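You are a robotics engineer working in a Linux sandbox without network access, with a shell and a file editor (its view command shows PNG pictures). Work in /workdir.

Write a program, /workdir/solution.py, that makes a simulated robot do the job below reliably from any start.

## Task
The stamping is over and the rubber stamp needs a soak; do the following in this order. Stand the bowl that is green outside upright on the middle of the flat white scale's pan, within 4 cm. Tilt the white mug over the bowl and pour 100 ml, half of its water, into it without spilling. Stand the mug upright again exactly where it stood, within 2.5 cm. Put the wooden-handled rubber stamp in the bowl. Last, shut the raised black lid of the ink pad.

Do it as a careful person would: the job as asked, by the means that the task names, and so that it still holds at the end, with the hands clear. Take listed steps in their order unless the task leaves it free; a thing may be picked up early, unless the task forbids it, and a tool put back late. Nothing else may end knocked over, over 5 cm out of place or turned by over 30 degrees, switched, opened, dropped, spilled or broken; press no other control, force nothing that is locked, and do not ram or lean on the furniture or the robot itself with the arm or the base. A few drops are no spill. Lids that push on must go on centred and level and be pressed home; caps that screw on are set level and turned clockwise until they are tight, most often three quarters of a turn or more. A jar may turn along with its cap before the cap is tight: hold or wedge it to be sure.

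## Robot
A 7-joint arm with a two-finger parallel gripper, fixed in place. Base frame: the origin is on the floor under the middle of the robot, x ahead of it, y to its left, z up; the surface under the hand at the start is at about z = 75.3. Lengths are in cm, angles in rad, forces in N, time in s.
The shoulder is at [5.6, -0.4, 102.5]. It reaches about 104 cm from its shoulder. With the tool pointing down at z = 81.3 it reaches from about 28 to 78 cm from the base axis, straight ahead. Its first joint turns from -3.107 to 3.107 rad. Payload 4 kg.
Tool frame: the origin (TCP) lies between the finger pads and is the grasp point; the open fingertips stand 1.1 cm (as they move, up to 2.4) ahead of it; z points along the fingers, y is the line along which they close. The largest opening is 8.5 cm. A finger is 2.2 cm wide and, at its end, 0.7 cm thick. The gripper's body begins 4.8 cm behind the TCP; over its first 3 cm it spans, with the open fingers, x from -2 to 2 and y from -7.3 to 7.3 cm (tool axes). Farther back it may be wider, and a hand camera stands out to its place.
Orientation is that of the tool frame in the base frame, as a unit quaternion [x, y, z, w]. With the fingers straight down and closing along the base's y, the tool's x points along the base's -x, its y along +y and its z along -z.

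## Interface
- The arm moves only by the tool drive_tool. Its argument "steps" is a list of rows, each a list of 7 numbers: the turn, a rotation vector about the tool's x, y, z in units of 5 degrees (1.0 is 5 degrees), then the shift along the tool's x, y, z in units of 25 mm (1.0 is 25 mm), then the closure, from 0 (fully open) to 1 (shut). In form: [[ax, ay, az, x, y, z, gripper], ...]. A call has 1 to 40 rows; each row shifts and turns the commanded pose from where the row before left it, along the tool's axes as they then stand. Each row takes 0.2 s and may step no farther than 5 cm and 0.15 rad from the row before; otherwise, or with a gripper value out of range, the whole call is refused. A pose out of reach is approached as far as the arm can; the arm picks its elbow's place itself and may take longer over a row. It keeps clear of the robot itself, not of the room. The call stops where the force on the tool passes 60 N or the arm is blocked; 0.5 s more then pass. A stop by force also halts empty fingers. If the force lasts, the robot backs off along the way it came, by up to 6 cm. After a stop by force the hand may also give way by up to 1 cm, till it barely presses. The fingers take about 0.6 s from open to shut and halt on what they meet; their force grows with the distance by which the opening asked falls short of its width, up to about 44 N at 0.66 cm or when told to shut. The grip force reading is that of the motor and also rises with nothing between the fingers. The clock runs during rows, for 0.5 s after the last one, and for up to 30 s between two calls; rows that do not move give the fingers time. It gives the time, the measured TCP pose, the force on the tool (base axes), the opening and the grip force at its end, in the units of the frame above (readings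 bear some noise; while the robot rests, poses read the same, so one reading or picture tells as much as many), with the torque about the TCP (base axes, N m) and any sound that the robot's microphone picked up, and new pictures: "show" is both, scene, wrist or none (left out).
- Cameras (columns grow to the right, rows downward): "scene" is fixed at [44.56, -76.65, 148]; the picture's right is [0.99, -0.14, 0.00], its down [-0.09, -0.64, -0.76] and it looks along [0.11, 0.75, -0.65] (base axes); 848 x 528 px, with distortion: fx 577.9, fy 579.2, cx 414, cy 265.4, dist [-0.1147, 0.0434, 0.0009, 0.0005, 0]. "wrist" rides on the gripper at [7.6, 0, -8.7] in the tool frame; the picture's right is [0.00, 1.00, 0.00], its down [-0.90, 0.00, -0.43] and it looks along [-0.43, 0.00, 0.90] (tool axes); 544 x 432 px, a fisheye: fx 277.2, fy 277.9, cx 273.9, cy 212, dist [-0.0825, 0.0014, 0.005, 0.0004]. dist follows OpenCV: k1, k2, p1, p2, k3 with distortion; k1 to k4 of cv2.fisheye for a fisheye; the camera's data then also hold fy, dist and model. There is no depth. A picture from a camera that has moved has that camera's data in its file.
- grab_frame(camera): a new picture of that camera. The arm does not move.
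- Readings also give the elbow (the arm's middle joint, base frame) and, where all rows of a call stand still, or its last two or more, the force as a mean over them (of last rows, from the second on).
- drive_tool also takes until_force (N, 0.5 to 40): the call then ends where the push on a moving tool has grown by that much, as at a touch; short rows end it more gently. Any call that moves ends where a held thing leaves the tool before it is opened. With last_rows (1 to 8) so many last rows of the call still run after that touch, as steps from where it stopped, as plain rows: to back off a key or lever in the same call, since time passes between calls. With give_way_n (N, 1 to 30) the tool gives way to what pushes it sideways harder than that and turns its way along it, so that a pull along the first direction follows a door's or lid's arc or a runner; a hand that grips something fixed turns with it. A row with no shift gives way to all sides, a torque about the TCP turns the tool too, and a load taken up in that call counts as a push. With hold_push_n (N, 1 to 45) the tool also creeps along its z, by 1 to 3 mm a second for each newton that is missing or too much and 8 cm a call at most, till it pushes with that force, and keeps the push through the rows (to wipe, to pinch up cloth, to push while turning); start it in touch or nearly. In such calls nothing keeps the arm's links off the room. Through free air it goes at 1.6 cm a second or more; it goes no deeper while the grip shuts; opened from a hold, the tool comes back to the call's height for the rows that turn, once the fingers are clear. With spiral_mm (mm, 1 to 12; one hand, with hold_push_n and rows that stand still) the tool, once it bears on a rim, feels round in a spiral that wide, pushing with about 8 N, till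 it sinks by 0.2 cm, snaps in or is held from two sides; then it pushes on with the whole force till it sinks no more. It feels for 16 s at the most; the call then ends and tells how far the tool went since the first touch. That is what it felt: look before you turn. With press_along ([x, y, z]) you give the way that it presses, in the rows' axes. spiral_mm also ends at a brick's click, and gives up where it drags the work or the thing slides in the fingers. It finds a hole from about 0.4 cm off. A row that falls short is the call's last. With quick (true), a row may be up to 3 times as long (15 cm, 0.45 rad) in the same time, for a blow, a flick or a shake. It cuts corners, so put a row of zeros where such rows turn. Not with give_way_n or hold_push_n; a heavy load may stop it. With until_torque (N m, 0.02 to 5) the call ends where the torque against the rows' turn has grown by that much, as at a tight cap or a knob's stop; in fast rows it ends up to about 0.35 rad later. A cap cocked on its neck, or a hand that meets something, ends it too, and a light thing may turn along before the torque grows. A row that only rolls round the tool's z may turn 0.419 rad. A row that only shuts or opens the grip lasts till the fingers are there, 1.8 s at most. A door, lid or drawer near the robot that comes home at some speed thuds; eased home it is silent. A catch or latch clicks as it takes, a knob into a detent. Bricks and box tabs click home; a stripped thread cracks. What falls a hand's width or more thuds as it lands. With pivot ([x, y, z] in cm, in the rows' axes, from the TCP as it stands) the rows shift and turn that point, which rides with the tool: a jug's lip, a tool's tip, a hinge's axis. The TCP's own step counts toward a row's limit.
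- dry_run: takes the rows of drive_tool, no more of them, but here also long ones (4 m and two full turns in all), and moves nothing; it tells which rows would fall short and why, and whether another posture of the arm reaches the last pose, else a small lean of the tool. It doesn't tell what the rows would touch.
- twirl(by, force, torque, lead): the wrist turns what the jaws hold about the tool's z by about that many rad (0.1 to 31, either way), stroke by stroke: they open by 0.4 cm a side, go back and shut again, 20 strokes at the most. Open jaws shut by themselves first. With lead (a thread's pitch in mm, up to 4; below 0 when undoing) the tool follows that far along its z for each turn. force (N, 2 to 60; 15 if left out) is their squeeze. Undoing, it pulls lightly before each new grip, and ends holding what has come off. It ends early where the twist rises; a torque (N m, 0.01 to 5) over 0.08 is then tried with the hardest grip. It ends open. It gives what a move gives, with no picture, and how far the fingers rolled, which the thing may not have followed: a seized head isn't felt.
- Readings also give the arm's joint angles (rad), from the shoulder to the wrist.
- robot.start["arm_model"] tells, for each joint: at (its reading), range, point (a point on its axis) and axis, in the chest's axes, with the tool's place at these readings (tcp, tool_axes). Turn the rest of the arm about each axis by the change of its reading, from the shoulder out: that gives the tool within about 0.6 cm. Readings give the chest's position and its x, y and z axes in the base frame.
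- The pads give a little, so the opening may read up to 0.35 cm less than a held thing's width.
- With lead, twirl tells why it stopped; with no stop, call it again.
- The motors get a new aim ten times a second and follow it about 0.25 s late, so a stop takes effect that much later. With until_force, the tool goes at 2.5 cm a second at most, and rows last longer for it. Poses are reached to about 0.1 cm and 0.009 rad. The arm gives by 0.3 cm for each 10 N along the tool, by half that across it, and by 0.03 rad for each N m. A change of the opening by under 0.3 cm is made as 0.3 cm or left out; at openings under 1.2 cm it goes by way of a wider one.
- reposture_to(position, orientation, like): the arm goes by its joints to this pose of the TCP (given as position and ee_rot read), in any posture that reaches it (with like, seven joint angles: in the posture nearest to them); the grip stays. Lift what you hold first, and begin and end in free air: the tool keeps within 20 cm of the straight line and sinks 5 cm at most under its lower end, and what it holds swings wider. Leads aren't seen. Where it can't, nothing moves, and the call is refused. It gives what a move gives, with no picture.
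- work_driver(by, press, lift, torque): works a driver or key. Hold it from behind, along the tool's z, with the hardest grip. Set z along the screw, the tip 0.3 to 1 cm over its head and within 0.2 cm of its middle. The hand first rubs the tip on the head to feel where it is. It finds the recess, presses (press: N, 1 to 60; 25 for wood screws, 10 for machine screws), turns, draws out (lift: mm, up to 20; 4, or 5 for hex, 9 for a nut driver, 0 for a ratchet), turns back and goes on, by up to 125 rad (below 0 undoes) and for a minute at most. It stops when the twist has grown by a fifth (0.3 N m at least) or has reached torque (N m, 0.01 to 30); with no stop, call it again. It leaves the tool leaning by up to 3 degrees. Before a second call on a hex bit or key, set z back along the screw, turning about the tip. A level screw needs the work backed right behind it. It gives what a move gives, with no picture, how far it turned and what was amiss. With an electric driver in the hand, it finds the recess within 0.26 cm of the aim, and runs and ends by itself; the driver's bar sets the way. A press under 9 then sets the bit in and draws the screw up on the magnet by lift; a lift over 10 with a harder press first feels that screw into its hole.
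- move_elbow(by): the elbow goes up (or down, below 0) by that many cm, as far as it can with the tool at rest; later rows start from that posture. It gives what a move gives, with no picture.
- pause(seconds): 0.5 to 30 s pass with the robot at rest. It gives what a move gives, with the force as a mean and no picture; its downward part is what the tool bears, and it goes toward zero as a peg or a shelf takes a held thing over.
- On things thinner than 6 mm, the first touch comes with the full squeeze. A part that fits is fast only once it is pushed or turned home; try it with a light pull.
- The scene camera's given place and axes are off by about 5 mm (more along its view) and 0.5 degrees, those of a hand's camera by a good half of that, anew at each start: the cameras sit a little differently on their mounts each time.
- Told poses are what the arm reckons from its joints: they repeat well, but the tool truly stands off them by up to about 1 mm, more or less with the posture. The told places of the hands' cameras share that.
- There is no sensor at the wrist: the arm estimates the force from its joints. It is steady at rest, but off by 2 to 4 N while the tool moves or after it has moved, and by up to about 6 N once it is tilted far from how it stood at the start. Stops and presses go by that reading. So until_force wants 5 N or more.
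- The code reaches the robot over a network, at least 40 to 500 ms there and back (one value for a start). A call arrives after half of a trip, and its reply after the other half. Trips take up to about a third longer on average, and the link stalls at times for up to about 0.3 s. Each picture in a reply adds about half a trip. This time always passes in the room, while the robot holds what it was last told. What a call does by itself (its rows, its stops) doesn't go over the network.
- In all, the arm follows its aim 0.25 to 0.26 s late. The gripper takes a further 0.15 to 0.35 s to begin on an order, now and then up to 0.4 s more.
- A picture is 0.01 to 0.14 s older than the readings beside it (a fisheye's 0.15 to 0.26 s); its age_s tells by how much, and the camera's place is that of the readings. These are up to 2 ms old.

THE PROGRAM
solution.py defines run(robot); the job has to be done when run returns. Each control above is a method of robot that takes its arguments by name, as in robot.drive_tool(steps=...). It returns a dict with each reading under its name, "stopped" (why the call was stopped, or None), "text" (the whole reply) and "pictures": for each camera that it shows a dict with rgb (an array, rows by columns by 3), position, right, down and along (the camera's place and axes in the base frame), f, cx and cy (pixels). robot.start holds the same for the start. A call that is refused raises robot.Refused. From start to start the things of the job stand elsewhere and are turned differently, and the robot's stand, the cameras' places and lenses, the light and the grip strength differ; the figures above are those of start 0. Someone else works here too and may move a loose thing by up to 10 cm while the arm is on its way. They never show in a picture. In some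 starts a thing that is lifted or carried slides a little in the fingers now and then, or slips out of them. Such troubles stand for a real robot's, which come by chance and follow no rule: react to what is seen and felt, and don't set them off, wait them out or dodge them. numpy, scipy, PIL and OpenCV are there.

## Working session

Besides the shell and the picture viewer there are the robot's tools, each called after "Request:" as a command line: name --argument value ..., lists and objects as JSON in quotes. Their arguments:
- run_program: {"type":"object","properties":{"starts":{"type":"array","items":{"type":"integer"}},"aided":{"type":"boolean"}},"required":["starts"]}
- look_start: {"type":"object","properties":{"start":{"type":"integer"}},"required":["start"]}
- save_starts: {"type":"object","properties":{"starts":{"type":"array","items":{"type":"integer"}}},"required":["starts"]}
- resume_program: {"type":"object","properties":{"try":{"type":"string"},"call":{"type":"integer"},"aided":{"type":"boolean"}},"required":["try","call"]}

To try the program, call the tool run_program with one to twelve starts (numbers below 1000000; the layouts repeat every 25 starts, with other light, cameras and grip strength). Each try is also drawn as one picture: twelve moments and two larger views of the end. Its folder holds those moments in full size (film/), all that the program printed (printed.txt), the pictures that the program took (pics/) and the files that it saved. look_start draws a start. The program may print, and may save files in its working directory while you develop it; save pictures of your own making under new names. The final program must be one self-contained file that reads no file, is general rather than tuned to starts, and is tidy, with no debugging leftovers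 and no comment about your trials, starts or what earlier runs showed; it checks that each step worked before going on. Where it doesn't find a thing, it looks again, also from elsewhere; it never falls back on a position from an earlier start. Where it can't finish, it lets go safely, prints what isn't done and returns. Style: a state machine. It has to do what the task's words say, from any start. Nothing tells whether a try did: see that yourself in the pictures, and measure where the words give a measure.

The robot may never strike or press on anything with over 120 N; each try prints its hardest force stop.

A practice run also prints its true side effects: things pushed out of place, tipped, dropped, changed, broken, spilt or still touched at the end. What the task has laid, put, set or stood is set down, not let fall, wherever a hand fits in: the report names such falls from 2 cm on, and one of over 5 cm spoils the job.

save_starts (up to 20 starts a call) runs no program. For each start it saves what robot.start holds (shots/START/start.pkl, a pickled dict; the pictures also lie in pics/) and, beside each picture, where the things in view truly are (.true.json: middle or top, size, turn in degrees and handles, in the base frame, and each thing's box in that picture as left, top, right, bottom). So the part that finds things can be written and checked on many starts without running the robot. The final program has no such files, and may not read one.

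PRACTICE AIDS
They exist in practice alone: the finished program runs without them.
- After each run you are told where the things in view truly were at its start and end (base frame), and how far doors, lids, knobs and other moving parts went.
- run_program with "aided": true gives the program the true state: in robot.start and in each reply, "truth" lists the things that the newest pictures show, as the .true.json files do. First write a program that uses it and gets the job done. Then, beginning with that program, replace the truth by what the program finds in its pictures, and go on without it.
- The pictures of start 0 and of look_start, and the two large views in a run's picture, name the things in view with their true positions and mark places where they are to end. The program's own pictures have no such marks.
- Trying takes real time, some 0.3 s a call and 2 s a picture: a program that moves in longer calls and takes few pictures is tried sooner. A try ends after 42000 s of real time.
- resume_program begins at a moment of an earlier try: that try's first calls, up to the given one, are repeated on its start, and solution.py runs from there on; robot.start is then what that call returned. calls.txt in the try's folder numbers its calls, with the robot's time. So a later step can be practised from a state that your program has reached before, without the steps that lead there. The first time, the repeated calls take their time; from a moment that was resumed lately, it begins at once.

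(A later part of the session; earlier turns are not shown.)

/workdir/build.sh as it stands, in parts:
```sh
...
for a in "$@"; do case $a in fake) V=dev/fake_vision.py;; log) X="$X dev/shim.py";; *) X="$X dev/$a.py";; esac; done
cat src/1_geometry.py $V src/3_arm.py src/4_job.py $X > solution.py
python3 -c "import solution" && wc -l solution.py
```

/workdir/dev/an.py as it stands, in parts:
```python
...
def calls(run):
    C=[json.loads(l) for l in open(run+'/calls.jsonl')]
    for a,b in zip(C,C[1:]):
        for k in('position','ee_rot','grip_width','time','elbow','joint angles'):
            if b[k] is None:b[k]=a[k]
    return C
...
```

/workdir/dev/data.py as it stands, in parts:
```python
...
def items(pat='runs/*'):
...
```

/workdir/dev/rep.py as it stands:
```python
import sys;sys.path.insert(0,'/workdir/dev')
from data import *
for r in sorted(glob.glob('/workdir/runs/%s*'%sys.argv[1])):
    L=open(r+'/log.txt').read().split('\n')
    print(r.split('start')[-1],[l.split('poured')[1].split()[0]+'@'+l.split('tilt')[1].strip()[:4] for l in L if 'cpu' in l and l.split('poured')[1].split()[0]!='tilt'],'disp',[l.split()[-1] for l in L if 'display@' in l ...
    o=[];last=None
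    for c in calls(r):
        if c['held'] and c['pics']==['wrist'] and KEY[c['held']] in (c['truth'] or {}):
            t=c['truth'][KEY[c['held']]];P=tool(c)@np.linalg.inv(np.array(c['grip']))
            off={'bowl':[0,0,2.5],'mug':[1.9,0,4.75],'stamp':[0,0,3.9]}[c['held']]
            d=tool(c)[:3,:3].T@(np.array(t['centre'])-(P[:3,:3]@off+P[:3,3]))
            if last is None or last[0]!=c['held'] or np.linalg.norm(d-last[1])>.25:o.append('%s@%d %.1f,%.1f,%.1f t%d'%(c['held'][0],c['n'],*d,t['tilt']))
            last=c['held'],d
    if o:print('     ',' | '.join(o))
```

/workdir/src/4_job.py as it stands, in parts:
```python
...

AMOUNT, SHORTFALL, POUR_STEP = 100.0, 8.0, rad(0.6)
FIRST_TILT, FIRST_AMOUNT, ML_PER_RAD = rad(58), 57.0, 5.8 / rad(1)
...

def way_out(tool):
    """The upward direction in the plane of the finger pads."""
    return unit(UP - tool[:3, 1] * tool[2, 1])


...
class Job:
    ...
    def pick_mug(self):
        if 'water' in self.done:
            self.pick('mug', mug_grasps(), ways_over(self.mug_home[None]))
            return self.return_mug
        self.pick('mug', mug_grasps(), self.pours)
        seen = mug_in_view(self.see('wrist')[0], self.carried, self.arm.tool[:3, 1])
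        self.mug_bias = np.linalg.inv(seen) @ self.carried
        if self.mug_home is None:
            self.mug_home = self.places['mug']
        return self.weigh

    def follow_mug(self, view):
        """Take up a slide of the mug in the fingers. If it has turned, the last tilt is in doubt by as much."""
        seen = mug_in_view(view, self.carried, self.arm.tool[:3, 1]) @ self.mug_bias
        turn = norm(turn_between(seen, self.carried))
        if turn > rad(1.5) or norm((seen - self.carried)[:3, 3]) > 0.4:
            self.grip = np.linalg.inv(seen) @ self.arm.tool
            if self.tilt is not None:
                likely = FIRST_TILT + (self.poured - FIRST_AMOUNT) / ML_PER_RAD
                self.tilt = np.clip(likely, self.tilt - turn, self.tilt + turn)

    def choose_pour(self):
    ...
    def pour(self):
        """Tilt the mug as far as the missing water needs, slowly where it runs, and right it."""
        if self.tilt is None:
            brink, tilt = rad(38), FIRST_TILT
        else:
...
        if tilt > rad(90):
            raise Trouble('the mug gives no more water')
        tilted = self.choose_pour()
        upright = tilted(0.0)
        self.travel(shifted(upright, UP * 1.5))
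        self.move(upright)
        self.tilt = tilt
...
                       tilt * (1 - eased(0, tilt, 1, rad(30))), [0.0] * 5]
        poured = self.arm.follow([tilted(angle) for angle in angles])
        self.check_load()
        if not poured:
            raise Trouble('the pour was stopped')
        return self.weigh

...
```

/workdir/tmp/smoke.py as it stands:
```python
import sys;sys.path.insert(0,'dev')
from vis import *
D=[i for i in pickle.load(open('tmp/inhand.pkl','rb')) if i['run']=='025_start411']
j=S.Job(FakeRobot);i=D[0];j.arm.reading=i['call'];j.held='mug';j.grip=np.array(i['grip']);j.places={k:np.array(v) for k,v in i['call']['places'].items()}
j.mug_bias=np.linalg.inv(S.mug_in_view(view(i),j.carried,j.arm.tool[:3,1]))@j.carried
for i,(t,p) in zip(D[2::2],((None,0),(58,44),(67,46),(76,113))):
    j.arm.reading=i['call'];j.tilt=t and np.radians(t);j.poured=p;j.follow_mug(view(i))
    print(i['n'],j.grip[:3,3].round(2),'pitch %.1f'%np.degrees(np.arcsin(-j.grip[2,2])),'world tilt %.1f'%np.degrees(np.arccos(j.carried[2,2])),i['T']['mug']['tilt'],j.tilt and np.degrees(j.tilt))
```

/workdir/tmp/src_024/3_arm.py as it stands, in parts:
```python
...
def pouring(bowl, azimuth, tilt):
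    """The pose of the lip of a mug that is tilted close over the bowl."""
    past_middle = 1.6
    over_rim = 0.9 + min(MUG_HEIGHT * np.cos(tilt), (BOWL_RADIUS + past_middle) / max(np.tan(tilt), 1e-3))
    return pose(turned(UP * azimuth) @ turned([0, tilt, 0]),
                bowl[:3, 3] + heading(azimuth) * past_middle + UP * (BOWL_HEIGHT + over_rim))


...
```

```bash
cd /workdir; python3 dev/rep.py 026 | sed 's/disp \[[^]]*\]//; s/\[. \[.*//' | cut -c1-260; python3 - <<'E'
import json
for l in open('/workdir/runs/026_start407/calls.jsonl'):
    c=json.loads(l)
    if 60<=c['n']<=92 and c['call']!='dry_run': print(c['n'],c['call'],c['state'],c['time'],c['position'],c['grip_width'],c['ft_force'],(c['stopped'] or '')[:50],c['rows'],{k:(v['centre'],v.get('tilt')) for k,v in (c['truth'] or {}).items() if k in('mug','sample box')})
E
```

```text
337 ['0@0.0', '55@58.0', '100@65.7']  
      b@37 0.7,0.4,0.6 t3 | m@63 0.2,0.2,0.1 t0
350 ['0@0.0', '60@58.0', '97@64.8']  
      b@37 0.7,0.3,-0.0 t6 | m@63 0.0,0.0,-0.0 t0
351 ['0@0.0', '52@57.1', '103@65.4']  
      b@37 0.7,-0.3,-0.0 t5 | m@63 -0.2,-0.0,-0.1 t0 | m@99 -0.2,-0.0,-0.1 t1
353 ['0@0.0', '59@58.0', '98@65.0']  
      b@37 0.8,-0.4,0.0 t5 | m@63 0.1,-0.1,0.0 t0
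355 ['0@0.0', '58@58.0', '100@65.2']  
      b@37 0.6,-0.4,-0.1 t6 | m@63 -0.0,0.2,0.0 t0
358 ['0@0.0', '55@57.6', '99@65.4']  ["Trouble('the bowl has been moved')"] 
      b@51 0.7,-0.2,0.1 t5 | m@77 0.2,0.1,0.0 t0 | m@98 0.2,0.2,0.3 t1
359 ['0@0.0', '54@58.0', '104@65.9']  
      b@37 0.6,0.3,-0.1 t6 | m@63 0.1,-0.1,0.1 t0
366 ['0@0.0', '61@58.0', '100@64.7']  
      b@37 0.6,0.3,0.0 t4 | m@63 0.2,0.1,0.2 t0
369 ['0@0.0', '59@58.0', '100@65.0']  
      b@37 0.6,0.4,-0.1 t6 | m@63 -0.1,0.1,-0.0 t0
374 ['0@0.0', '100@65.3']  
      b@37 0.7,0.3,-0.2 t7 | m@63 0.0,-0.1,0.0 t0
407 ['0.0@0.0', '0@0.0', '92@65.3']  ["Trouble('the arm was stopped on its way')", "Trouble('the mug has slipped out of the fingers')"] 
      b@37 0.6,0.2,0.0 t3 | m@63 0.1,-0.2,-0.0 t0
411 ['0@0.0', '88@63.3', '107@65.4']  
      b@37 0.7,-0.4,0.0 t4 | m@63 0.2,0.1,0.0 t0 | m@84 0.3,0.1,0.3 t3
60 grab_frame pick_mug None None None None  0 {'mug': ([66.2, -4.8, 79.7], 0), 'sample box': ([71.0, -16.0, 76.9], 0)}
61 grab_frame pick_mug None None None None  0 {'mug': ([66.2, -4.8, 79.7], 0), 'sample box': ([71.0, -16.0, 76.9], 0)}
62 drive_tool pick_mug 129.7 [64.0, -5.13, 82.17] 7.84 [-1.1, 3.4, -1.3]  6 {}
63 grab_frame pick_mug None None None None  0 {'mug': ([66.2, -4.8, 79.8], 0), 'sample box': ([71.0, -16.0, 76.9], 0)}
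66 drive_tool weigh 134.4 [64.04, -5.2, 89.12] 7.84 [0.0, 1.4, -7.0]  6 {}
67 drive_tool weigh 137.3 [69.28, -13.07, 90.21] 2.81 [1.4, 1.8, -1.4] stopped in row 9: the held thing left the tool; th 17 {}
68 pause recover 139.2 [69.27, -13.06, 90.2] 0.0 [1.4, 1.9, -1.4]  0 {}
69 pause recover 141.1 [69.27, -13.06, 90.2] 0.0 [1.4, 1.8, -1.6]  0 {}
70 drive_tool recover 142.5 [69.31, -13.08, 93.05] 0.0 [-1.3, 2.0, -1.8]  2 {}
72 drive_tool check_mug 145.3 [65.42, -12.11, 93.53] 8.47 [1.2, 1.4, -1.5]  7 {}
73 grab_frame check_mug None None None None  0 {'mug': ([68.1, -7.7, 79.7], 0), 'sample box': ([71.6, -23.9, 76.9], 0)}
74 grab_frame check_mug None None None None  0 {'mug': ([68.1, -7.7, 79.7], 0), 'sample box': ([71.6, -23.9, 76.9], 0)}
76 drive_tool check_mug 149.2 [62.47, -7.89, 93.6] 8.47 [1.1, 1.4, 0.2]  3 {}
77 grab_frame check_mug None None None None  0 {'mug': ([68.1, -7.7, 79.7], 0), 'sample box': ([71.6, -23.9, 76.9], 0)}
78 grab_frame check_mug None None None None  0 {'mug': ([68.1, -7.7, 79.7], 0), 'sample box': ([71.6, -23.9, 76.9], 0)}
80 drive_tool pick_mug 154.9 [66.39, -8.82, 89.11] 8.47 [1.2, 0.5, -0.9]  11 {}
81 drive_tool pick_mug 156.2 [66.37, -8.6, 87.16] 8.47 [0.6, 1.2, -1.9]  2 {}
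82 grab_frame pick_mug None None None None  0 {'mug': ([68.1, -7.7, 79.7], 0), 'sample box': ([71.6, -23.9, 76.9], 0)}
83 drive_tool pick_mug 159.2 [66.26, -8.63, 87.23] 8.47 [1.2, 1.4, -0.6]  2 {}
84 drive_tool pick_mug 162.3 [66.29, -8.64, 82.14] 8.47 [2.0, 1.1, -3.1]  11 {}
85 grab_frame pick_mug None None None None  0 {'mug': ([68.1, -7.7, 79.7], 0), 'sample box': ([71.6, -23.9, 76.9], 0)}
86 grab_frame pick_mug None None None None  0 {'mug': ([68.1, -7.7, 79.7], 0), 'sample box': ([71.6, -23.9, 76.9], 0)}
87 drive_tool pick_mug 166.8 [66.27, -8.58, 82.21] 7.73 [-3.0, 6.0, -2.1]  6 {}
88 grab_frame pick_mug None None None None  0 {'mug': ([68.3, -7.8, 79.8], 0), 'sample box': ([71.6, -23.9, 76.9], 0)}
91 drive_tool weigh 171.6 [66.3, -8.58, 89.18] 7.73 [-1.5, 0.0, -7.5]  6 {}
92 drive_tool weigh 175.1 [72.19, -24.34, 91.51] 7.73 [-1.8, 2.9, -6.1]  13 {}
```

View /workdir/runs/026_start407/film.png

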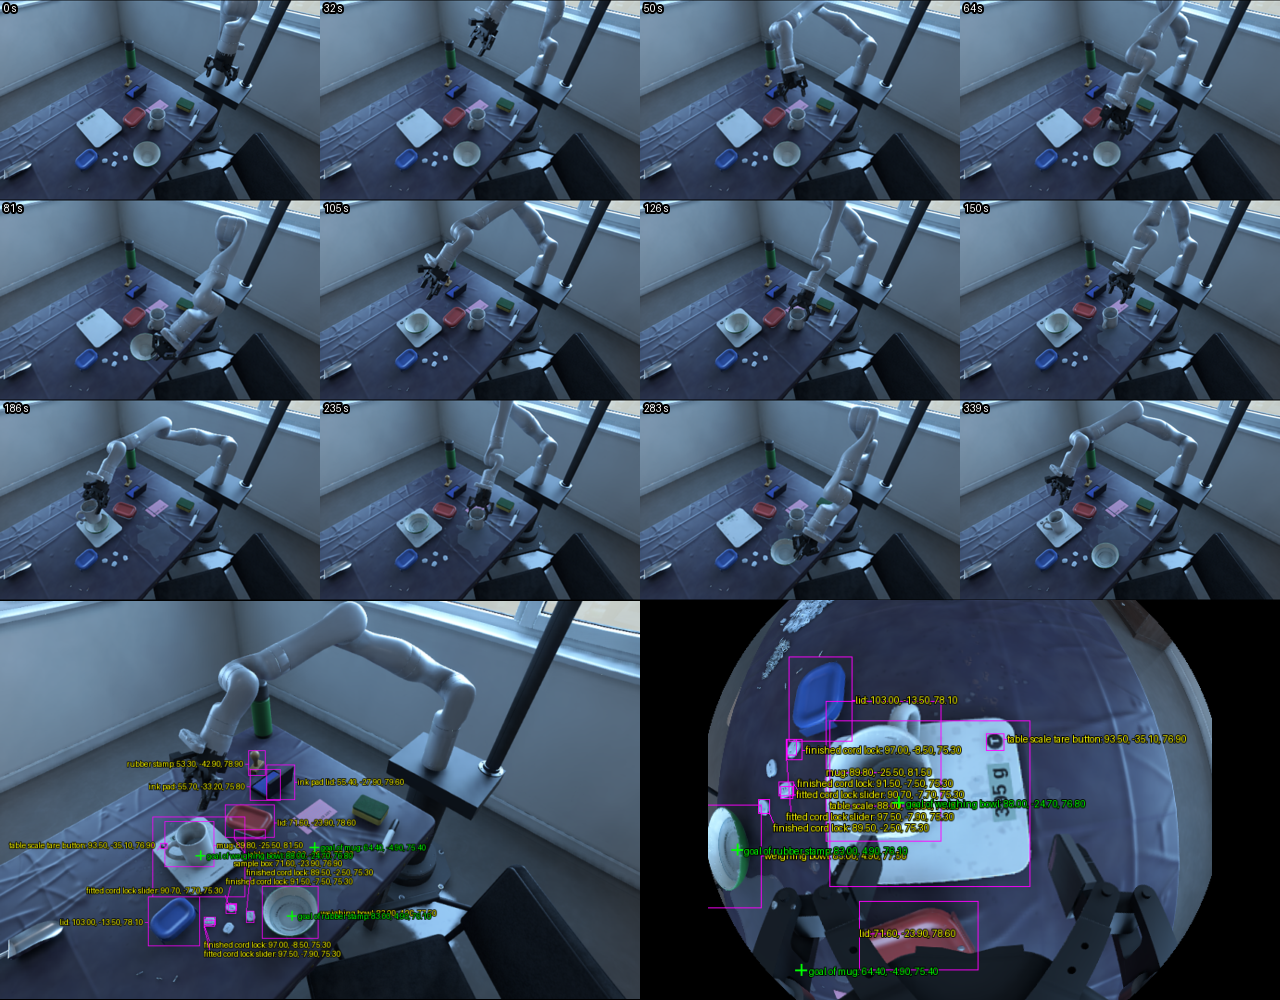

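```bash
cd /workdir && python3 - <<'E'
def sub(f,a,b):
    s=open(f).read();assert s.count(a)==1,(f,a,s.count(a));open(f,'w').write(s.replace(a,b))
sub('src/3_arm.py','''    """The pose of the lip of a mug that is tilted close over the bowl."""
    past_middle = 1.6
''','''    """The pose of the lip of a mug that is tilted close over the bowl.

    A trickle clings to the mug's wall, so its foot stays over the bowl till the water runs freely.
    """
    past_middle = np.interp(tilt, rad([50, 60]), [2.8, 0.0])
''')
sub('src/4_job.py',"100.0, 8.0, rad(0.6)","100.0, 8.0, rad(1.2)")
sub('src/4_job.py','''            self.mug_home = self.places['mug']
        return self.weigh
''','''            self.mug_home = self.places['mug']
        if self.tilt is not None:
            self.tilt = min(self.tilt, tilt_for(self.poured))
        return self.weigh
''')
sub('src/4_job.py','''                likely = FIRST_TILT + (self.poured - FIRST_AMOUNT) / ML_PER_RAD
                self.tilt = np.clip(likely, self.tilt - turn, self.tilt + turn)
''','''                self.tilt = np.clip(tilt_for(self.poured), self.tilt - turn, self.tilt + turn)
''')
sub('src/4_job.py','''def way_out(tool):''','''def tilt_for(amount):
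    """The tilt at which a mug with 200 ml in it has given this much."""
    return FIRST_TILT + (amount - FIRST_AMOUNT) / ML_PER_RAD


def way_out(tool):''')
sub('src/4_job.py',"as far as the missing water needs, slowly where it runs, and right it.","as far as the missing water needs, steadily where it runs, and right it.")
E
./build.sh && diff tmp/final_024.py solution.py; awk 'length>120' solution.py; python3 -m pyflakes solution.py 2>/dev/null; python3 tmp/smoke.py; cp solution.py tmp/final_027.py; rm -rf tmp/src_027; cp -r src tmp/src_027
```

```text
1241 solution.py
20c20
< MUG_RADIUS, MUG_HEIGHT = 3.9, 9.5
---
> MUG_RADIUS, MUG_HEIGHT, MUG_BORE, MUG_DEPTH = 3.9, 9.5, 3.5, 8.2
450a451,465
> def mug_in_view(view, mug, axis):
>     """The pose of a held mug, which may have slid and turned about an axis, by its rim and its floor."""
>     mug = shifted(mug, rim_shift(view, mug))
>     steps = np.arange(-3.0, 3.05, 0.08)
>     shifts = box(steps, steps, [0])
>     floors = (placed(mug, ring(MUG_BORE + gap, MUG_HEIGHT - MUG_DEPTH, 80)) for gap in (-0.18, 0.18))
>     inner, outer = (view.brightness(floor + shifts[:, None]) for floor in floors)
>     scores = np.tanh((outer - inner) / (0.05 * (inner + outer) + 1)).mean(1)
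>     if scores.max() < 0.55:
>         return mug
>     turn = np.cross(shifts[np.argsort(-scores)[:5]].mean(0), UP) @ axis / MUG_DEPTH
>     rim = mug[:3, 3] + mug[:3, 2] * MUG_HEIGHT
>     return pose(turned(axis * turn), rim) @ shifted(mug, -rim)
> 
> 
679,680c694,698
<     """The pose of the lip of a mug that is tilted close over the bowl."""
<     past_middle = 1.6
---
>     """The pose of the lip of a mug that is tilted close over the bowl.
> 
>     A trickle clings to the mug's wall, so its foot stays over the bowl till the water runs freely.
>     """
>     past_middle = np.interp(tilt, rad([50, 60]), [2.8, 0.0])
695,696c713,714
< AMOUNT, SHORTFALL = 100.0, 6.0
< FIRST_TILT, FIRST_AMOUNT, ML_PER_RAD = rad(58), 58.0, 6.0 / rad(1)
---
> AMOUNT, SHORTFALL, POUR_STEP = 100.0, 8.0, rad(1.2)
> FIRST_TILT, FIRST_AMOUNT, ML_PER_RAD = rad(58), 57.0, 5.8 / rad(1)
703a722,726
> def tilt_for(amount):
>     """The tilt at which a mug with 200 ml in it has given this much."""
>     return FIRST_TILT + (amount - FIRST_AMOUNT) / ML_PER_RAD
> 
> 
731c754
<         self.mug_home = self.rim_bias = self.tare = self.tilt = None
---
>         self.mug_home = self.mug_bias = self.tare = self.tilt = None
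1021c1044,1045
<         self.rim_bias = rim_shift(self.see('wrist')[0], self.carried)
---
>         seen = mug_in_view(self.see('wrist')[0], self.carried, self.arm.tool[:3, 1])
>         self.mug_bias = np.linalg.inv(seen) @ self.carried
1025c1049
<             self.tilt = min(self.tilt, FIRST_TILT + (self.poured - FIRST_AMOUNT) / ML_PER_RAD)
---
>             self.tilt = min(self.tilt, tilt_for(self.poured))
1027a1052,1060
>     def follow_mug(self, view):
>         """Take up a slide of the mug in the fingers. If it has turned, the last tilt is in doubt by as much."""
>         seen = mug_in_view(view, self.carried, self.arm.tool[:3, 1]) @ self.mug_bias
>         turn = norm(turn_between(seen, self.carried))
>         if turn > rad(1.5) or norm((seen - self.carried)[:3, 3]) > 0.4:
>             self.grip = np.linalg.inv(seen) @ self.arm.tool
>             if self.tilt is not None:
>                 self.tilt = np.clip(tilt_for(self.poured), self.tilt - turn, self.tilt + turn)
> 
1075,1076c1108
<         slide = rim_shift(view, self.carried) - self.rim_bias
<         self.grip = np.linalg.inv(shifted(self.carried, slide)) @ self.arm.tool
---
>         self.follow_mug(view)
1088c1120
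<         """Tilt the mug as far as the missing water needs, slowly where it runs, and right it."""
---
>         """Tilt the mug as far as the missing water needs, steadily where it runs, and right it."""
1092c1124
<             brink, tilt = self.tilt - rad(6), self.tilt + min((AMOUNT - self.poured) / ML_PER_RAD, rad(9))
---
>             brink, tilt = self.tilt - rad(6), self.tilt + min((AMOUNT - self.poured) / ML_PER_RAD, rad(11))
1100c1132
<         angles = np.r_[brink * eased(0, brink, 1, rad(20)), np.arange(brink, tilt, rad(0.6)), [tilt] * 5,
---
>         angles = np.r_[brink * eased(0, brink, 1, rad(20)), np.arange(brink, tilt, POUR_STEP), [tilt] * 5,
71 [0.28 0.1  7.2 ] pitch 46.0 world tilt 0.1 0 None
85 [0.46 0.15 7.34] pitch 48.5 world tilt 2.5 3 55.75862068965518
99 [1.32 0.42 7.47] pitch 63.0 world tilt 17.4 18 56.10344827586208
113 [0.73 0.27 7.52] pitch 63.2 world tilt 17.2 11 75.82324174194103
```

Request:
run_program --starts '[412,413,414,415,416,417,418,419,420,421,422,423]' --aided false

```text
start 412: the program ran to its end; ended at 291 s after 170 calls; force stops 0; side effects: none; picture: runs/027_start412/film.png
truly, at the start (base frame, cm): weighing bowl middle [90.0, 8.0, 77.5], turned 90.0 degrees; table scale pan top [60.3, 2.0, 76.8], turned -90.0 degrees; mug middle [81.3, 29.4, 79.7], turned 94.0 degrees; rubber stamp middle [42.1, 0.3, 78.9], turned -178.0 degrees; ink pad lid middle [57.1, 34.6, 79.6], turned to 100.0 degrees (shut 0.0, open 180.0); flask cup middle [28.0, 52.0, 94.2], turned 90.0 degrees; vacuum flask middle [28.0, 52.0, 85.4], turned 90.0 degrees; ink pad middle [51.8, 34.3, 75.8], turned -86.0 degrees
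truly, at the end (base frame, cm): weighing bowl middle [60.7, 1.7, 79.3], turned 78.0 degrees; table scale pan top [60.3, 2.0, 76.8], turned -90.0 degrees; mug middle [81.5, 29.6, 79.7], turned 91.0 degrees; rubber stamp middle [60.7, 1.7, 81.8], turned -150.0 degrees; ink pad lid middle [52.0, 34.3, 77.2], turned to -0.0 degrees (shut 0.0, open 180.0); table scale middle [58.5, 2.0, 75.9], turned -90.0 degrees; table scale tare button middle [49.9, -3.5, 76.9], slid to -0.0 (shut 0.0, open 0.2); lid middle [69.0, 19.0, 78.6], turned 98.0 degrees; ink pad middle [51.9, 34.3, 75.8], turned -86.0 degrees; lid middle [71.5, -13.0, 78.1], turned 95.0 degrees; fitted cord lock slider middle [77.4, -0.7, 75.3], slid to -0.0 (shut 0.0, open 0.3); finished cord lock middle [77.5, -1.5, 75.3], turned -170.0 degrees; finished cord lock middle [76.5, -7.0, 75.3], turned 50.0 degrees
truly, parts that move: ink pad lid turns from 0 (shut) to 180 (open) degrees: 100 at the start, -0 to 100 on the way, -0 at the end; table scale tare button slides from 0 (shut) to 2 (open) mm: -0 at the start, -0 to -0 on the way, -0 at the end; fitted cord lock slider slides from 0 (shut) to 3 (open) mm: -0 at the start, -0 to -0 on the way, -0 at the end
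Done; the scale showed 100 ml.

start 413: the program ran to its end; ended at 318 s after 182 calls; force stops 0; side effects: none; picture: runs/027_start413/film.png
truly, at the start (base frame, cm): weighing bowl middle [90.0, 8.0, 77.5], turned 90.0 degrees; table scale pan top [60.3, 2.0, 76.8], turned -90.0 degrees; mug middle [87.0, 23.8, 79.7], turned 90.0 degrees; rubber stamp middle [33.0, 7.2, 78.9], turned 19.0 degrees; ink pad lid middle [57.1, 34.6, 79.6], turned to 100.0 degrees (shut 0.0, open 180.0); table scale tare button middle [49.9, -3.5, 76.9], slid to -0.0 (shut 0.0, open 0.2); table scale middle [58.5, 2.0, 75.9], turned -90.0 degrees; lid middle [69.0, 19.0, 78.6], turned 98.0 degrees; sample box middle [69.0, 19.0, 76.9], turned 98.0 degrees; ink pad middle [51.8, 34.3, 75.8], turned -86.0 degrees; lid middle [71.5, -13.0, 78.1], turned 95.0 degrees; fitted cord lock slider middle [77.4, -0.7, 75.3], slid to -0.0 (shut 0.0, open 0.3); finished cord lock middle [77.5, -1.5, 75.3], turned -170.0 degrees
truly, at the end (base frame, cm): weighing bowl middle [60.8, 2.4, 79.3], turned 103.0 degrees; table scale pan top [60.3, 2.0, 76.8], turned -90.0 degrees; mug middle [87.0, 23.8, 79.7], turned 90.0 degrees; rubber stamp middle [60.7, 2.3, 81.8], turned 15.0 degrees; ink pad lid middle [51.9, 34.3, 77.2], turned to -0.0 degrees (shut 0.0, open 180.0); table scale middle [58.5, 2.0, 75.9], turned -90.0 degrees; table scale tare button middle [49.9, -3.5, 76.9], slid to -0.0 (shut 0.0, open 0.2); lid middle [69.0, 19.0, 78.6], turned 98.0 degrees; sample box middle [69.0, 19.0, 76.9], turned 98.0 degrees; ink pad middle [51.9, 34.3, 75.8], turned -86.0 degrees; lid middle [71.5, -13.0, 78.1], turned 95.0 degrees; fitted cord lock slider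 middle [77.4, -0.7, 75.3], slid to -0.0 (shut 0.0, open 0.3); finished cord lock middle [77.5, -1.5, 75.3], turned -170.0 degrees; finished cord lock middle [76.5, -7.0, 75.3], turned 50.0 degrees; fitted cord lock slider middle [77.1, -7.5, 75.3], slid to -0.0 (shut 0.0, open 0.3)
truly, parts that move: ink pad lid turns from 0 (shut) to 180 (open) degrees: 100 at the start, -0 to 100 on the way, -0 at the end; table scale tare button slides from 0 (shut) to 2 (open) mm: -0 at the start, -0 to -0 on the way, -0 at the end; fitted cord lock slider slides from 0 (shut) to 3 (open) mm: -0 at the start, -0 to -0 on the way, -0 at the end
Done; the scale showed 94 ml.

start 414: the program ran to its end; ended at 391 s after 194 calls; force stops 0; side effects: none; picture: runs/027_start414/film.png
truly, at the start (base frame, cm): weighing bowl middle [90.0, 8.0, 77.5], turned 90.0 degrees; table scale pan top [60.3, 2.0, 76.8], turned -90.0 degrees; mug middle [87.0, 23.8, 79.7], turned 90.0 degrees; rubber stamp middle [42.8, -0.8, 78.9], turned 73.0 degrees; ink pad lid middle [57.1, 34.6, 79.6], turned to 100.0 degrees (shut 0.0, open 180.0); table scale tare button middle [49.9, -3.5, 76.9], slid to -0.0 (shut 0.0, open 0.2); table scale middle [58.5, 2.0, 75.9], turned -90.0 degrees; lid middle [71.5, -13.0, 78.1], turned 95.0 degrees; parts scoop middle [51.0, -42.0, 76.6], turned -98.0 degrees; spring tub middle [71.5, -13.0, 76.6], turned 95.0 degrees
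truly, at the end (base frame, cm): weighing bowl middle [60.6, 2.5, 79.3], turned 93.0 degrees; table scale pan top [60.3, 2.0, 76.8], turned -90.0 degrees; mug middle [87.0, 23.8, 79.7], turned 89.0 degrees; rubber stamp middle [60.6, 2.5, 81.8], turned 93.0 degrees; ink pad lid middle [52.0, 34.3, 77.2], turned to -0.0 degrees (shut 0.0, open 180.0); table scale middle [58.5, 2.0, 75.9], turned -90.0 degrees; table scale tare button middle [49.9, -3.5, 76.9], slid to -0.0 (shut 0.0, open 0.2); lid middle [69.0, 19.0, 78.6], turned 98.0 degrees; sample box middle [69.0, 19.0, 76.9], turned 98.0 degrees; ink pad middle [51.9, 34.3, 75.8], turned -86.0 degrees; lid middle [71.5, -13.0, 78.1], turned 95.0 degrees; fitted cord lock slider middle [77.4, -0.7, 75.3], slid to -0.0 (shut 0.0, open 0.3); finished cord lock middle [77.5, -1.5, 75.3], turned -170.0 degrees; spring tub middle [71.5, -13.0, 76.6], turned 95.0 degrees; finished cord lock middle [76.5, -7.0, 75.3], turned 50.0 degrees; finished cord lock middle [82.5, 0.5, 75.3], turned 155.0 degrees
truly, parts that move: ink pad lid turns from 0 (shut) to 180 (open) degrees: 100 at the start, -0 to 100 on the way, -0 at the end; table scale tare button slides from 0 (shut) to 2 (open) mm: -0 at the start, -0 to -0 on the way, -0 at the end; fitted cord lock slider slides from 0 (shut) to 3 (open) mm: -0 at the start, -0 to -0 on the way, -0 at the end
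Done; the scale showed 101 ml.

start 415: the program ran to its end; ended at 812 s after 428 calls; force stops 0; side effects: mug tipped; spilled 199 ml or g; something was spilt; picture: runs/027_start415/film.png
truly, at the start (base frame, cm): weighing bowl middle [77.0, 5.0, 77.5], turned 180.0 degrees; table scale pan top [83.0, -24.7, 76.8], turned 0.0 degrees; mug middle [61.2, 2.0, 79.7], turned -180.0 degrees; rubber stamp middle [77.0, -44.2, 78.9], turned -15.0 degrees; ink pad lid middle [50.4, -27.9, 79.6], turned to 100.0 degrees (shut 0.0, open 180.0); sponge middle [38.0, -2.0, 76.6]; batch card middle [50.5, -13.5, 75.1], turned -2.0 degrees; lid middle [66.0, -16.0, 78.6], turned -172.0 degrees; marker cap middle [37.8, 6.6, 75.9], turned 105.0 degrees; marker pen middle [42.8, 8.0, 75.9], turned 105.0 degrees; ink pad middle [50.8, -33.1, 75.8], turned 4.0 degrees
truly, at the end (base frame, cm): weighing bowl middle [83.1, -25.1, 79.3], turned -178.0 degrees; table scale pan top [83.0, -24.7, 76.8], turned 0.0 degrees; mug middle [68.6, -6.8, 79.3], turned -128.0 degrees; rubber stamp middle [77.0, -44.2, 78.9], turned -15.0 degrees; ink pad lid middle [50.4, -27.9, 79.6], turned to 100.0 degrees (shut 0.0, open 180.0); flask cup middle [33.0, -57.0, 94.2], turned 180.0 degrees; vacuum flask middle [33.0, -57.0, 85.4], turned 180.0 degrees
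truly, parts that move: ink pad lid turns from 0 (shut) to 180 (open) degrees: 100 at the start, 100 to 100 on the way, 100 at the end; table scale tare button slides from 0 (shut) to 2 (open) mm: -0 at the start, -0 to -0 on the way, -0 at the end; fitted cord lock slider slides from 0 (shut) to 3 (open) mm: -0 at the start, -0 to -0 on the way, -0 at the end
weigh: the arm was stopped on its way
recover: the mug has slipped out of the fingers
check_mug: the mug is not to be seen
check_mug: the mug is not to be seen
check_mug: the mug is not to be seen
check_mug: the mug is not to be seen
check_mug: the mug is not to be seen
check_mug: the mug is not to be seen
check_mug: the mug is not to be seen
check_mug: the mug is not to be seen
check_mug: the mug is not to be seen
check_mug: the mug is not to be seen
Not done: pour 100 ml into the bowl; stand the mug back; put the stamp in the bowl; shut the ink pad

start 416: the program ran to its end; ended at 272 s after 169 calls; force stops 0; side effects: none; picture: runs/027_start416/film.png
truly, at the start (base frame, cm): weighing bowl middle [77.0, 5.0, 77.5], turned 180.0 degrees; table scale pan top [83.0, -24.7, 76.8], turned 0.0 degrees; mug middle [61.2, 2.0, 79.7], turned -180.0 degrees; rubber stamp middle [67.8, -50.6, 78.9], turned -133.0 degrees; ink pad lid middle [50.4, -27.9, 79.6], turned to 100.0 degrees (shut 0.0, open 180.0); batch card middle [50.5, -13.5, 75.1], turned -2.0 degrees; ink pad middle [50.8, -33.1, 75.8], turned 4.0 degrees; lid middle [66.0, -16.0, 78.6], turned -172.0 degrees; sponge middle [38.0, -2.0, 76.6]; flask cup middle [33.0, -57.0, 94.2], turned 180.0 degrees; marker cap middle [37.8, 6.6, 75.9], turned 105.0 degrees; marker pen middle [42.8, 8.0, 75.9], turned 105.0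 degrees; vacuum flask middle [33.0, -57.0, 85.4], turned 180.0 degrees
truly, at the end (base frame, cm): weighing bowl middle [83.7, -24.7, 79.3], turned 128.0 degrees; table scale pan top [83.0, -24.7, 76.8], turned 0.0 degrees; mug middle [61.2, 1.9, 79.7], turned 179.0 degrees; rubber stamp middle [83.7, -24.7, 81.8], turned -136.0 degrees; ink pad lid middle [50.8, -33.1, 77.2], turned to -0.0 degrees (shut 0.0, open 180.0); lid middle [66.0, -16.0, 78.6], turned -172.0 degrees; batch card middle [50.5, -13.5, 75.1], turned -2.0 degrees; ink pad middle [50.8, -33.1, 75.8], turned 4.0 degrees; table scale middle [83.0, -26.5, 75.9], turned 0.0 degrees; fitted cord lock slider middle [85.7, -7.6, 75.3], slid to -0.0 (shut 0.0, open 0.3); sponge middle [38.0, -2.0, 76.6]; finished cord lock middle [86.5, -7.5, 75.3], turned -80.0 degrees; fitted cord lock slider middle [83.7, -2.1, 75.3], slid to -0.0 (shut 0.0, open 0.3); finished cord lock middle [84.5, -2.5, 75.3], turned -115.0 degrees; table scale tare button middle [88.5, -35.1, 76.9], slid to -0.0 (shut 0.0, open 0.2)
truly, parts that move: ink pad lid turns from 0 (shut) to 180 (open) degrees: 100 at the start, -0 to 100 on the way, -0 at the end; table scale tare button slides from 0 (shut) to 2 (open) mm: -0 at the start, -0 to -0 on the way, -0 at the end; fitted cord lock slider slides from 0 (shut) to 3 (open) mm: -0 at the start, -0 to -0 on the way, -0 at the end
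Done; the scale showed 101 ml.

start 417: the program ran to its end; ended at 303 s after 168 calls; force stops 0; side effects: none; picture: runs/027_start417/film.png
truly, at the start (base frame, cm): weighing bowl middle [77.0, 5.0, 77.5], turned 180.0 degrees; table scale pan top [83.0, -24.7, 76.8], turned 0.0 degrees; mug middle [61.2, 2.0, 79.7], turned 180.0 degrees; rubber stamp middle [58.6, -56.1, 78.9], turned 7.0 degrees; ink pad lid middle [50.4, -27.9, 79.6], turned to 100.0 degrees (shut 0.0, open 180.0); sponge middle [38.0, -2.0, 76.6]; batch card middle [50.5, -13.5, 75.1], turned -2.0 degrees; marker pen middle [42.8, 8.0, 75.9], turned 105.0 degrees; marker cap middle [37.8, 6.6, 75.9], turned 105.0 degrees; lid middle [66.0, -16.0, 78.6], turned -172.0 degrees; sample box middle [66.0, -16.0, 76.9], turned -172.0 degrees
truly, at the end (base frame, cm): weighing bowl middle [83.5, -25.1, 79.3], turned -172.0 degrees; table scale pan top [83.0, -24.7, 76.8], turned 0.0 degrees; mug middle [61.3, 2.0, 79.7], turned -180.0 degrees; rubber stamp middle [83.4, -25.1, 81.8], turned 0.0 degrees; ink pad lid middle [50.8, -33.2, 77.2], turned to -0.0 degrees (shut 0.0, open 180.0); lid middle [66.0, -16.0, 78.6], turned -172.0 degrees; sample box middle [66.0, -16.0, 76.9], turned -172.0 degrees; batch card middle [50.5, -13.5, 75.1], turned -2.0 degrees; ink pad middle [50.8, -33.2, 75.8], turned 4.0 degrees; table scale middle [83.0, -26.5, 75.9], turned 0.0 degrees; fitted cord lock slider middle [85.7, -7.7, 75.3], slid to -0.0 (shut 0.0, open 0.3); finished cord lock middle [86.5, -7.5, 75.3], turned -80.0 degrees; sponge middle [38.0, -2.0, 76.6]; finished cord lock middle [84.5, -2.5, 75.3], turned -115.0 degrees; table scale tare button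 middle [88.5, -35.1, 76.9], slid to -0.0 (shut 0.0, open 0.2)
truly, parts that move: ink pad lid turns from 0 (shut) to 180 (open) degrees: 100 at the start, -0 to 100 on the way, -0 at the end; table scale tare button slides from 0 (shut) to 2 (open) mm: -0 at the start, -0 to -0 on the way, -0 at the end; fitted cord lock slider slides from 0 (shut) to 3 (open) mm: -0 at the start, -0 to -0 on the way, -0 at the end
Done; the scale showed 98 ml.

start 418: the program ran to its end; ended at 304 s after 168 calls; force stops 0; side effects: none; picture: runs/027_start418/film.png
truly, at the start (base frame, cm): weighing bowl middle [77.0, 5.0, 77.5], turned 180.0 degrees; table scale pan top [83.0, -24.7, 76.8], turned 0.0 degrees; mug middle [61.2, 2.0, 79.7], turned -180.0 degrees; rubber stamp middle [48.4, -24.0, 78.9], turned -13.0 degrees; ink pad lid middle [50.4, -27.9, 79.6], turned to 100.0 degrees (shut 0.0, open 180.0); sponge middle [38.0, -2.0, 76.6]; batch card middle [50.5, -13.5, 75.1], turned -2.0 degrees; lid middle [66.0, -16.0, 78.6], turned -172.0 degrees; marker cap middle [37.8, 6.6, 75.9], turned 105.0 degrees; marker pen middle [42.8, 8.0, 75.9], turned 105.0 degrees; ink pad middle [50.8, -33.1, 75.8], turned 4.0 degrees
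truly, at the end (base frame, cm): weighing bowl middle [83.4, -25.0, 79.3], turned -177.0 degrees; table scale pan top [83.0, -24.7, 76.8], turned 0.0 degrees; mug middle [61.4, 2.0, 79.7], turned -178.0 degrees; rubber stamp middle [83.5, -25.1, 81.8], turned 45.0 degrees; ink pad lid middle [50.8, -33.1, 77.2], turned to -0.0 degrees (shut 0.0, open 180.0); lid middle [66.0, -16.0, 78.6], turned -172.0 degrees; batch card middle [50.5, -13.5, 75.1], turned -2.0 degrees; ink pad middle [50.8, -33.2, 75.8], turned 4.0 degrees; table scale middle [83.0, -26.5, 75.9], turned 0.0 degrees; fitted cord lock slider middle [85.7, -7.6, 75.3], slid to -0.0 (shut 0.0, open 0.3); sponge middle [38.0, -2.0, 76.6]; finished cord lock middle [86.5, -7.5, 75.3], turned -80.0 degrees; fitted cord lock slider middle [83.7, -2.1, 75.3], slid to -0.0 (shut 0.0, open 0.3); finished cord lock middle [84.5, -2.5, 75.3], turned -115.0 degrees; table scale tare button middle [88.5, -35.1, 76.9], slid to -0.0 (shut 0.0, open 0.2); marker pen middle [42.8, 8.0, 75.9], turned 105.0 degrees
truly, parts that move: ink pad lid turns from 0 (shut) to 180 (open) degrees: 100 at the start, -0 to 100 on the way, -0 at the end; table scale tare button slides from 0 (shut) to 2 (open) mm: -0 at the start, -0 to -0 on the way, -0 at the end; fitted cord lock slider slides from 0 (shut) to 3 (open) mm: -0 at the start, -0 to -0 on the way, -0 at the end
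Done; the scale showed 98 ml.

start 419: the program ran to its end; ended at 264 s after 168 calls; force stops 0; side effects: none; picture: runs/027_start419/film.png
truly, at the start (base frame, cm): weighing bowl middle [82.0, 5.0, 77.5], turned 180.0 degrees; table scale pan top [88.0, -24.7, 76.8], turned 0.0 degrees; mug middle [66.0, -3.7, 79.7], turned -7.0 degrees; rubber stamp middle [72.8, -36.1, 78.9], turned 9.0 degrees; ink pad lid middle [55.4, -27.9, 79.6], turned to 100.0 degrees (shut 0.0, open 180.0); flask cup middle [38.0, -57.0, 94.2], turned 180.0 degrees; vacuum flask middle [38.0, -57.0, 85.4], turned 180.0 degrees; ink pad middle [55.7, -33.2, 75.8], turned 4.0 degrees; batch card middle [55.5, -13.5, 75.1], turned -2.0 degrees; sponge middle [43.0, -2.0, 76.6]; lid middle [71.0, -16.0, 78.6], turned -172.0 degrees
truly, at the end (base frame, cm): weighing bowl middle [88.8, -24.9, 79.3], turned -158.0 degrees; table scale pan top [88.0, -24.7, 76.8], turned 0.0 degrees; mug middle [65.9, -3.8, 79.7], turned -7.0 degrees; rubber stamp middle [88.9, -25.0, 81.8], turned -15.0 degrees; ink pad lid middle [55.7, -33.1, 77.2], turned to -0.0 degrees (shut 0.0, open 180.0); lid middle [71.0, -16.0, 78.6], turned -172.0 degrees; sample box middle [71.0, -16.0, 76.9], turned -172.0 degrees; batch card middle [55.5, -13.5, 75.1], turned -2.0 degrees; ink pad middle [55.7, -33.2, 75.8], turned 4.0 degrees; table scale middle [88.0, -26.5, 75.9], turned 0.0 degrees; sponge middle [43.0, -2.0, 76.6]; fitted cord lock slider middle [90.7, -7.7, 75.3], slid to -0.0 (shut 0.0, open 0.3); finished cord lock middle [91.5, -7.5, 75.3], turned -80.0 degrees; fitted cord lock slider middle [88.7, -2.2, 75.3], slid to -0.0 (shut 0.0, open 0.3); finished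 cord lock middle [89.5, -2.5, 75.3], turned -115.0 degrees; table scale tare button middle [93.5, -35.1, 76.9], slid to -0.0 (shut 0.0, open 0.2)
truly, parts that move: ink pad lid turns from 0 (shut) to 180 (open) degrees: 100 at the start, -0 to 100 on the way, -0 at the end; fitted cord lock slider slides from 0 (shut) to 3 (open) mm: -0 at the start, -0 to -0 on the way, -0 at the end; table scale tare button slides from 0 (shut) to 2 (open) mm: -0 at the start, -0 to -0 on the way, -0 at the end
Done; the scale showed 101 ml.

start 420: the program ran to its end; ended at 262 s after 168 calls; force stops 0; side effects: none; picture: runs/027_start420/film.png
truly, at the start (base frame, cm): weighing bowl middle [72.0, 0.0, 77.5], turned 180.0 degrees; table scale pan top [78.0, -29.7, 76.8], turned 0.0 degrees; mug middle [52.7, -9.2, 79.7], turned 173.0 degrees; rubber stamp middle [58.3, -60.2, 78.9], turned -170.0 degrees; ink pad lid middle [45.4, -32.9, 79.6], turned to 100.0 degrees (shut 0.0, open 180.0); ink pad middle [45.7, -38.2, 75.8], turned 4.0 degrees; batch card middle [45.5, -18.5, 75.1], turned -2.0 degrees; flask cup middle [28.0, -62.0, 94.2], turned 180.0 degrees; sponge middle [33.0, -7.0, 76.6]; lid middle [61.0, -21.0, 78.6], turned -172.0 degrees; vacuum flask middle [28.0, -62.0, 85.4], turned 180.0 degrees
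truly, at the end (base frame, cm): weighing bowl middle [78.4, -29.4, 79.3], turned 148.0 degrees; table scale pan top [78.0, -29.7, 76.8], turned 0.0 degrees; mug middle [52.6, -9.2, 79.7], turned 174.0 degrees; rubber stamp middle [78.3, -29.2, 81.8], turned -166.0 degrees; ink pad lid middle [45.8, -38.1, 77.2], turned to -0.0 degrees (shut 0.0, open 180.0); lid middle [61.0, -21.0, 78.6], turned -172.0 degrees; batch card middle [45.5, -18.5, 75.1], turned -2.0 degrees; ink pad middle [45.8, -38.2, 75.8], turned 4.0 degrees; table scale middle [78.0, -31.5, 75.9], turned 0.0 degrees; sponge middle [33.0, -7.0, 76.6]; fitted cord lock slider middle [80.7, -12.7, 75.3], slid to -0.0 (shut 0.0, open 0.3); finished cord lock middle [81.5, -12.5, 75.3], turned -80.0 degrees; fitted cord lock slider middle [78.7, -7.2, 75.3], slid to -0.0 (shut 0.0, open 0.3); finished cord lock middle [79.5, -7.5, 75.3], turned -115.0 degrees; marker pen middle [37.8, 3.0, 75.9], turned 105.0 degrees
truly, parts that move: ink pad lid turns from 0 (shut) to 180 (open) degrees: 100 at the start, -0 to 100 on the way, -0 at the end; fitted cord lock slider slides from 0 (shut) to 3 (open) mm: -0 at the start, -0 to -0 on the way, -0 at the end; table scale tare button slides from 0 (shut) to 2 (open) mm: -0 at the start, -0 to -0 on the way, -0 at the end
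Done; the scale showed 97 ml.

start 421: the program ran to its end; ended at 282 s after 168 calls; force stops 0; side effects: none; picture: runs/027_start421/film.png
truly, at the start (base frame, cm): weighing bowl middle [90.0, 8.0, 77.5], turned 90.0 degrees; table scale pan top [60.3, 2.0, 76.8], turned -90.0 degrees; mug middle [87.0, 23.8, 79.7], turned 90.0 degrees; rubber stamp middle [37.8, 1.1, 78.9], turned 23.0 degrees; ink pad lid middle [57.1, 34.6, 79.6], turned to 100.0 degrees (shut 0.0, open 180.0); table scale tare button middle [49.9, -3.5, 76.9], slid to -0.0 (shut 0.0, open 0.2); parts scoop middle [51.0, -42.0, 76.6], turned -98.0 degrees; table scale middle [58.5, 2.0, 75.9], turned -90.0 degrees; lid middle [71.5, -13.0, 78.1], turned 95.0 degrees
truly, at the end (base frame, cm): weighing bowl middle [61.0, 2.5, 79.3], turned 103.0 degrees; table scale pan top [60.3, 2.0, 76.8], turned -90.0 degrees; mug middle [87.1, 23.6, 79.7], turned 89.0 degrees; rubber stamp middle [61.0, 2.6, 81.8], turned 16.0 degrees; ink pad lid middle [51.9, 34.3, 77.2], turned to -0.0 degrees (shut 0.0, open 180.0); table scale middle [58.5, 2.0, 75.9], turned -90.0 degrees; table scale tare button middle [49.9, -3.5, 76.9], slid to -0.0 (shut 0.0, open 0.2); lid middle [69.0, 19.0, 78.6], turned 98.0 degrees; sample box middle [69.0, 19.0, 76.9], turned 98.0 degrees; ink pad middle [51.9, 34.3, 75.8], turned -86.0 degrees; lid middle [71.5, -13.0, 78.1], turned 95.0 degrees; fitted cord lock slider middle [77.4, -0.7, 75.3], slid to -0.0 (shut 0.0, open 0.3); finished cord lock middle [77.5, -1.5, 75.3], turned -170.0 degrees; finished cord lock middle [76.5, -7.0, 75.3], turned 50.0 degrees; fitted cord lock slider middle [77.1, -7.5, 75.3], slid to -0.0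 (shut 0.0, open 0.3)
truly, parts that move: ink pad lid turns from 0 (shut) to 180 (open) degrees: 100 at the start, -0 to 100 on the way, -0 at the end; table scale tare button slides from 0 (shut) to 2 (open) mm: -0 at the start, -0 to -0 on the way, -0 at the end; fitted cord lock slider slides from 0 (shut) to 3 (open) mm: -0 at the start, -0 to -0 on the way, -0 at the end
Done; the scale showed 101 ml.

start 422: the program ran to its end; ended at 293 s after 168 calls; force stops 0; side effects: none; picture: runs/027_start422/film.png
truly, at the start (base frame, cm): weighing bowl middle [77.0, 5.0, 77.5], turned 180.0 degrees; table scale pan top [83.0, -24.7, 76.8], turned 0.0 degrees; mug middle [60.4, -3.4, 79.7], turned -175.0 degrees; rubber stamp middle [69.6, -56.5, 78.9], turned 173.0 degrees; ink pad lid middle [50.4, -27.9, 79.6], turned to 100.0 degrees (shut 0.0, open 180.0); marker pen middle [42.8, 8.0, 75.9], turned 105.0 degrees; marker cap middle [37.8, 6.6, 75.9], turned 105.0 degrees; sponge middle [38.0, -2.0, 76.6]; batch card middle [50.5, -13.5, 75.1], turned -2.0 degrees; lid middle [66.0, -16.0, 78.6], turned -172.0 degrees; sample box middle [66.0, -16.0, 76.9], turned -172.0 degrees
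truly, at the end (base frame, cm): weighing bowl middle [83.1, -25.1, 79.3], turned -179.0 degrees; table scale pan top [83.0, -24.7, 76.8], turned 0.0 degrees; mug middle [60.5, -3.4, 79.7], turned -175.0 degrees; rubber stamp middle [83.1, -25.1, 81.8], turned -178.0 degrees; ink pad lid middle [50.7, -33.1, 77.2], turned to -0.0 degrees (shut 0.0, open 180.0); lid middle [66.0, -16.0, 78.6], turned -172.0 degrees; sample box middle [66.0, -16.0, 76.9], turned -172.0 degrees; batch card middle [50.5, -13.5, 75.1], turned -2.0 degrees; ink pad middle [50.7, -33.2, 75.8], turned 4.0 degrees; table scale middle [83.0, -26.5, 75.9], turned 0.0 degrees; fitted cord lock slider middle [85.7, -7.7, 75.3], slid to -0.0 (shut 0.0, open 0.3); sponge middle [38.0, -2.0, 76.6]; finished cord lock middle [86.5, -7.5, 75.3], turned -80.0 degrees; fitted cord lock slider middle [83.7, -2.2, 75.3], slid to -0.0 (shut 0.0, open 0.3); finished cord lock middle [84.5, -2.5, 75.3], turned -115.0 degrees; table scale tare button middle [88.5, -35.1, 76.9], slid to -0.0 (shut 0.0, open 0.2)
truly, parts that move: ink pad lid turns from 0 (shut) to 180 (open) degrees: 100 at the start, -0 to 100 on the way, -0 at the end; table scale tare button slides from 0 (shut) to 2 (open) mm: -0 at the start, -0 to -0 on the way, -0 at the end; fitted cord lock slider slides from 0 (shut) to 3 (open) mm: -0 at the start, -0 to -0 on the way, -0 at the end
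Done; the scale showed 102 ml.

start 423: the program ran to its end; ended at 309 s after 168 calls; force stops 0; side effects: none; picture: runs/027_start423/film.png
truly, at the start (base frame, cm): weighing bowl middle [77.0, 5.0, 77.5], turned 180.0 degrees; table scale pan top [83.0, -24.7, 76.8], turned 0.0 degrees; mug middle [61.2, 2.0, 79.7], turned 180.0 degrees; rubber stamp middle [73.9, -47.9, 78.9], turned -51.0 degrees; ink pad lid middle [50.4, -27.9, 79.6], turned to 100.0 degrees (shut 0.0, open 180.0); marker pen middle [42.8, 8.0, 75.9], turned 105.0 degrees; marker cap middle [37.8, 6.6, 75.9], turned 105.0 degrees; sponge middle [38.0, -2.0, 76.6]
truly, at the end (base frame, cm): weighing bowl middle [83.4, -25.5, 79.3], turned -175.0 degrees; table scale pan top [83.0, -24.7, 76.8], turned 0.0 degrees; mug middle [61.2, 2.0, 79.7], turned 178.0 degrees; rubber stamp middle [83.4, -25.5, 81.8], turned -60.0 degrees; ink pad lid middle [50.7, -33.1, 77.2], turned to -0.0 degrees (shut 0.0, open 180.0); lid middle [66.0, -16.0, 78.6], turned -172.0 degrees; sample box middle [66.0, -16.0, 76.9], turned -172.0 degrees; batch card middle [50.5, -13.5, 75.1], turned -2.0 degrees; ink pad middle [50.7, -33.2, 75.8], turned 4.0 degrees; table scale middle [83.0, -26.5, 75.9], turned 0.0 degrees; fitted cord lock slider middle [85.7, -7.7, 75.3], slid to -0.0 (shut 0.0, open 0.3); finished cord lock middle [86.5, -7.5, 75.3], turned -80.0 degrees; sponge middle [38.0, -2.0, 76.6]; finished cord lock middle [84.5, -2.5, 75.3], turned -115.0 degrees; table scale tare button middle [88.5, -35.1, 76.9], slid to -0.0 (shut 0.0, open 0.2)
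truly, parts that move: ink pad lid turns from 0 (shut) to 180 (open) degrees: 100 at the start, -0 to 100 on the way, -0 at the end; table scale tare button slides from 0 (shut) to 2 (open) mm: -0 at the start, -0 to -0 on the way, -0 at the end; fitted cord lock slider slides from 0 (shut) to 3 (open) mm: -0 at the start, -0 to -0 on the way, -0 at the end
Done; the scale showed 101 ml.
```

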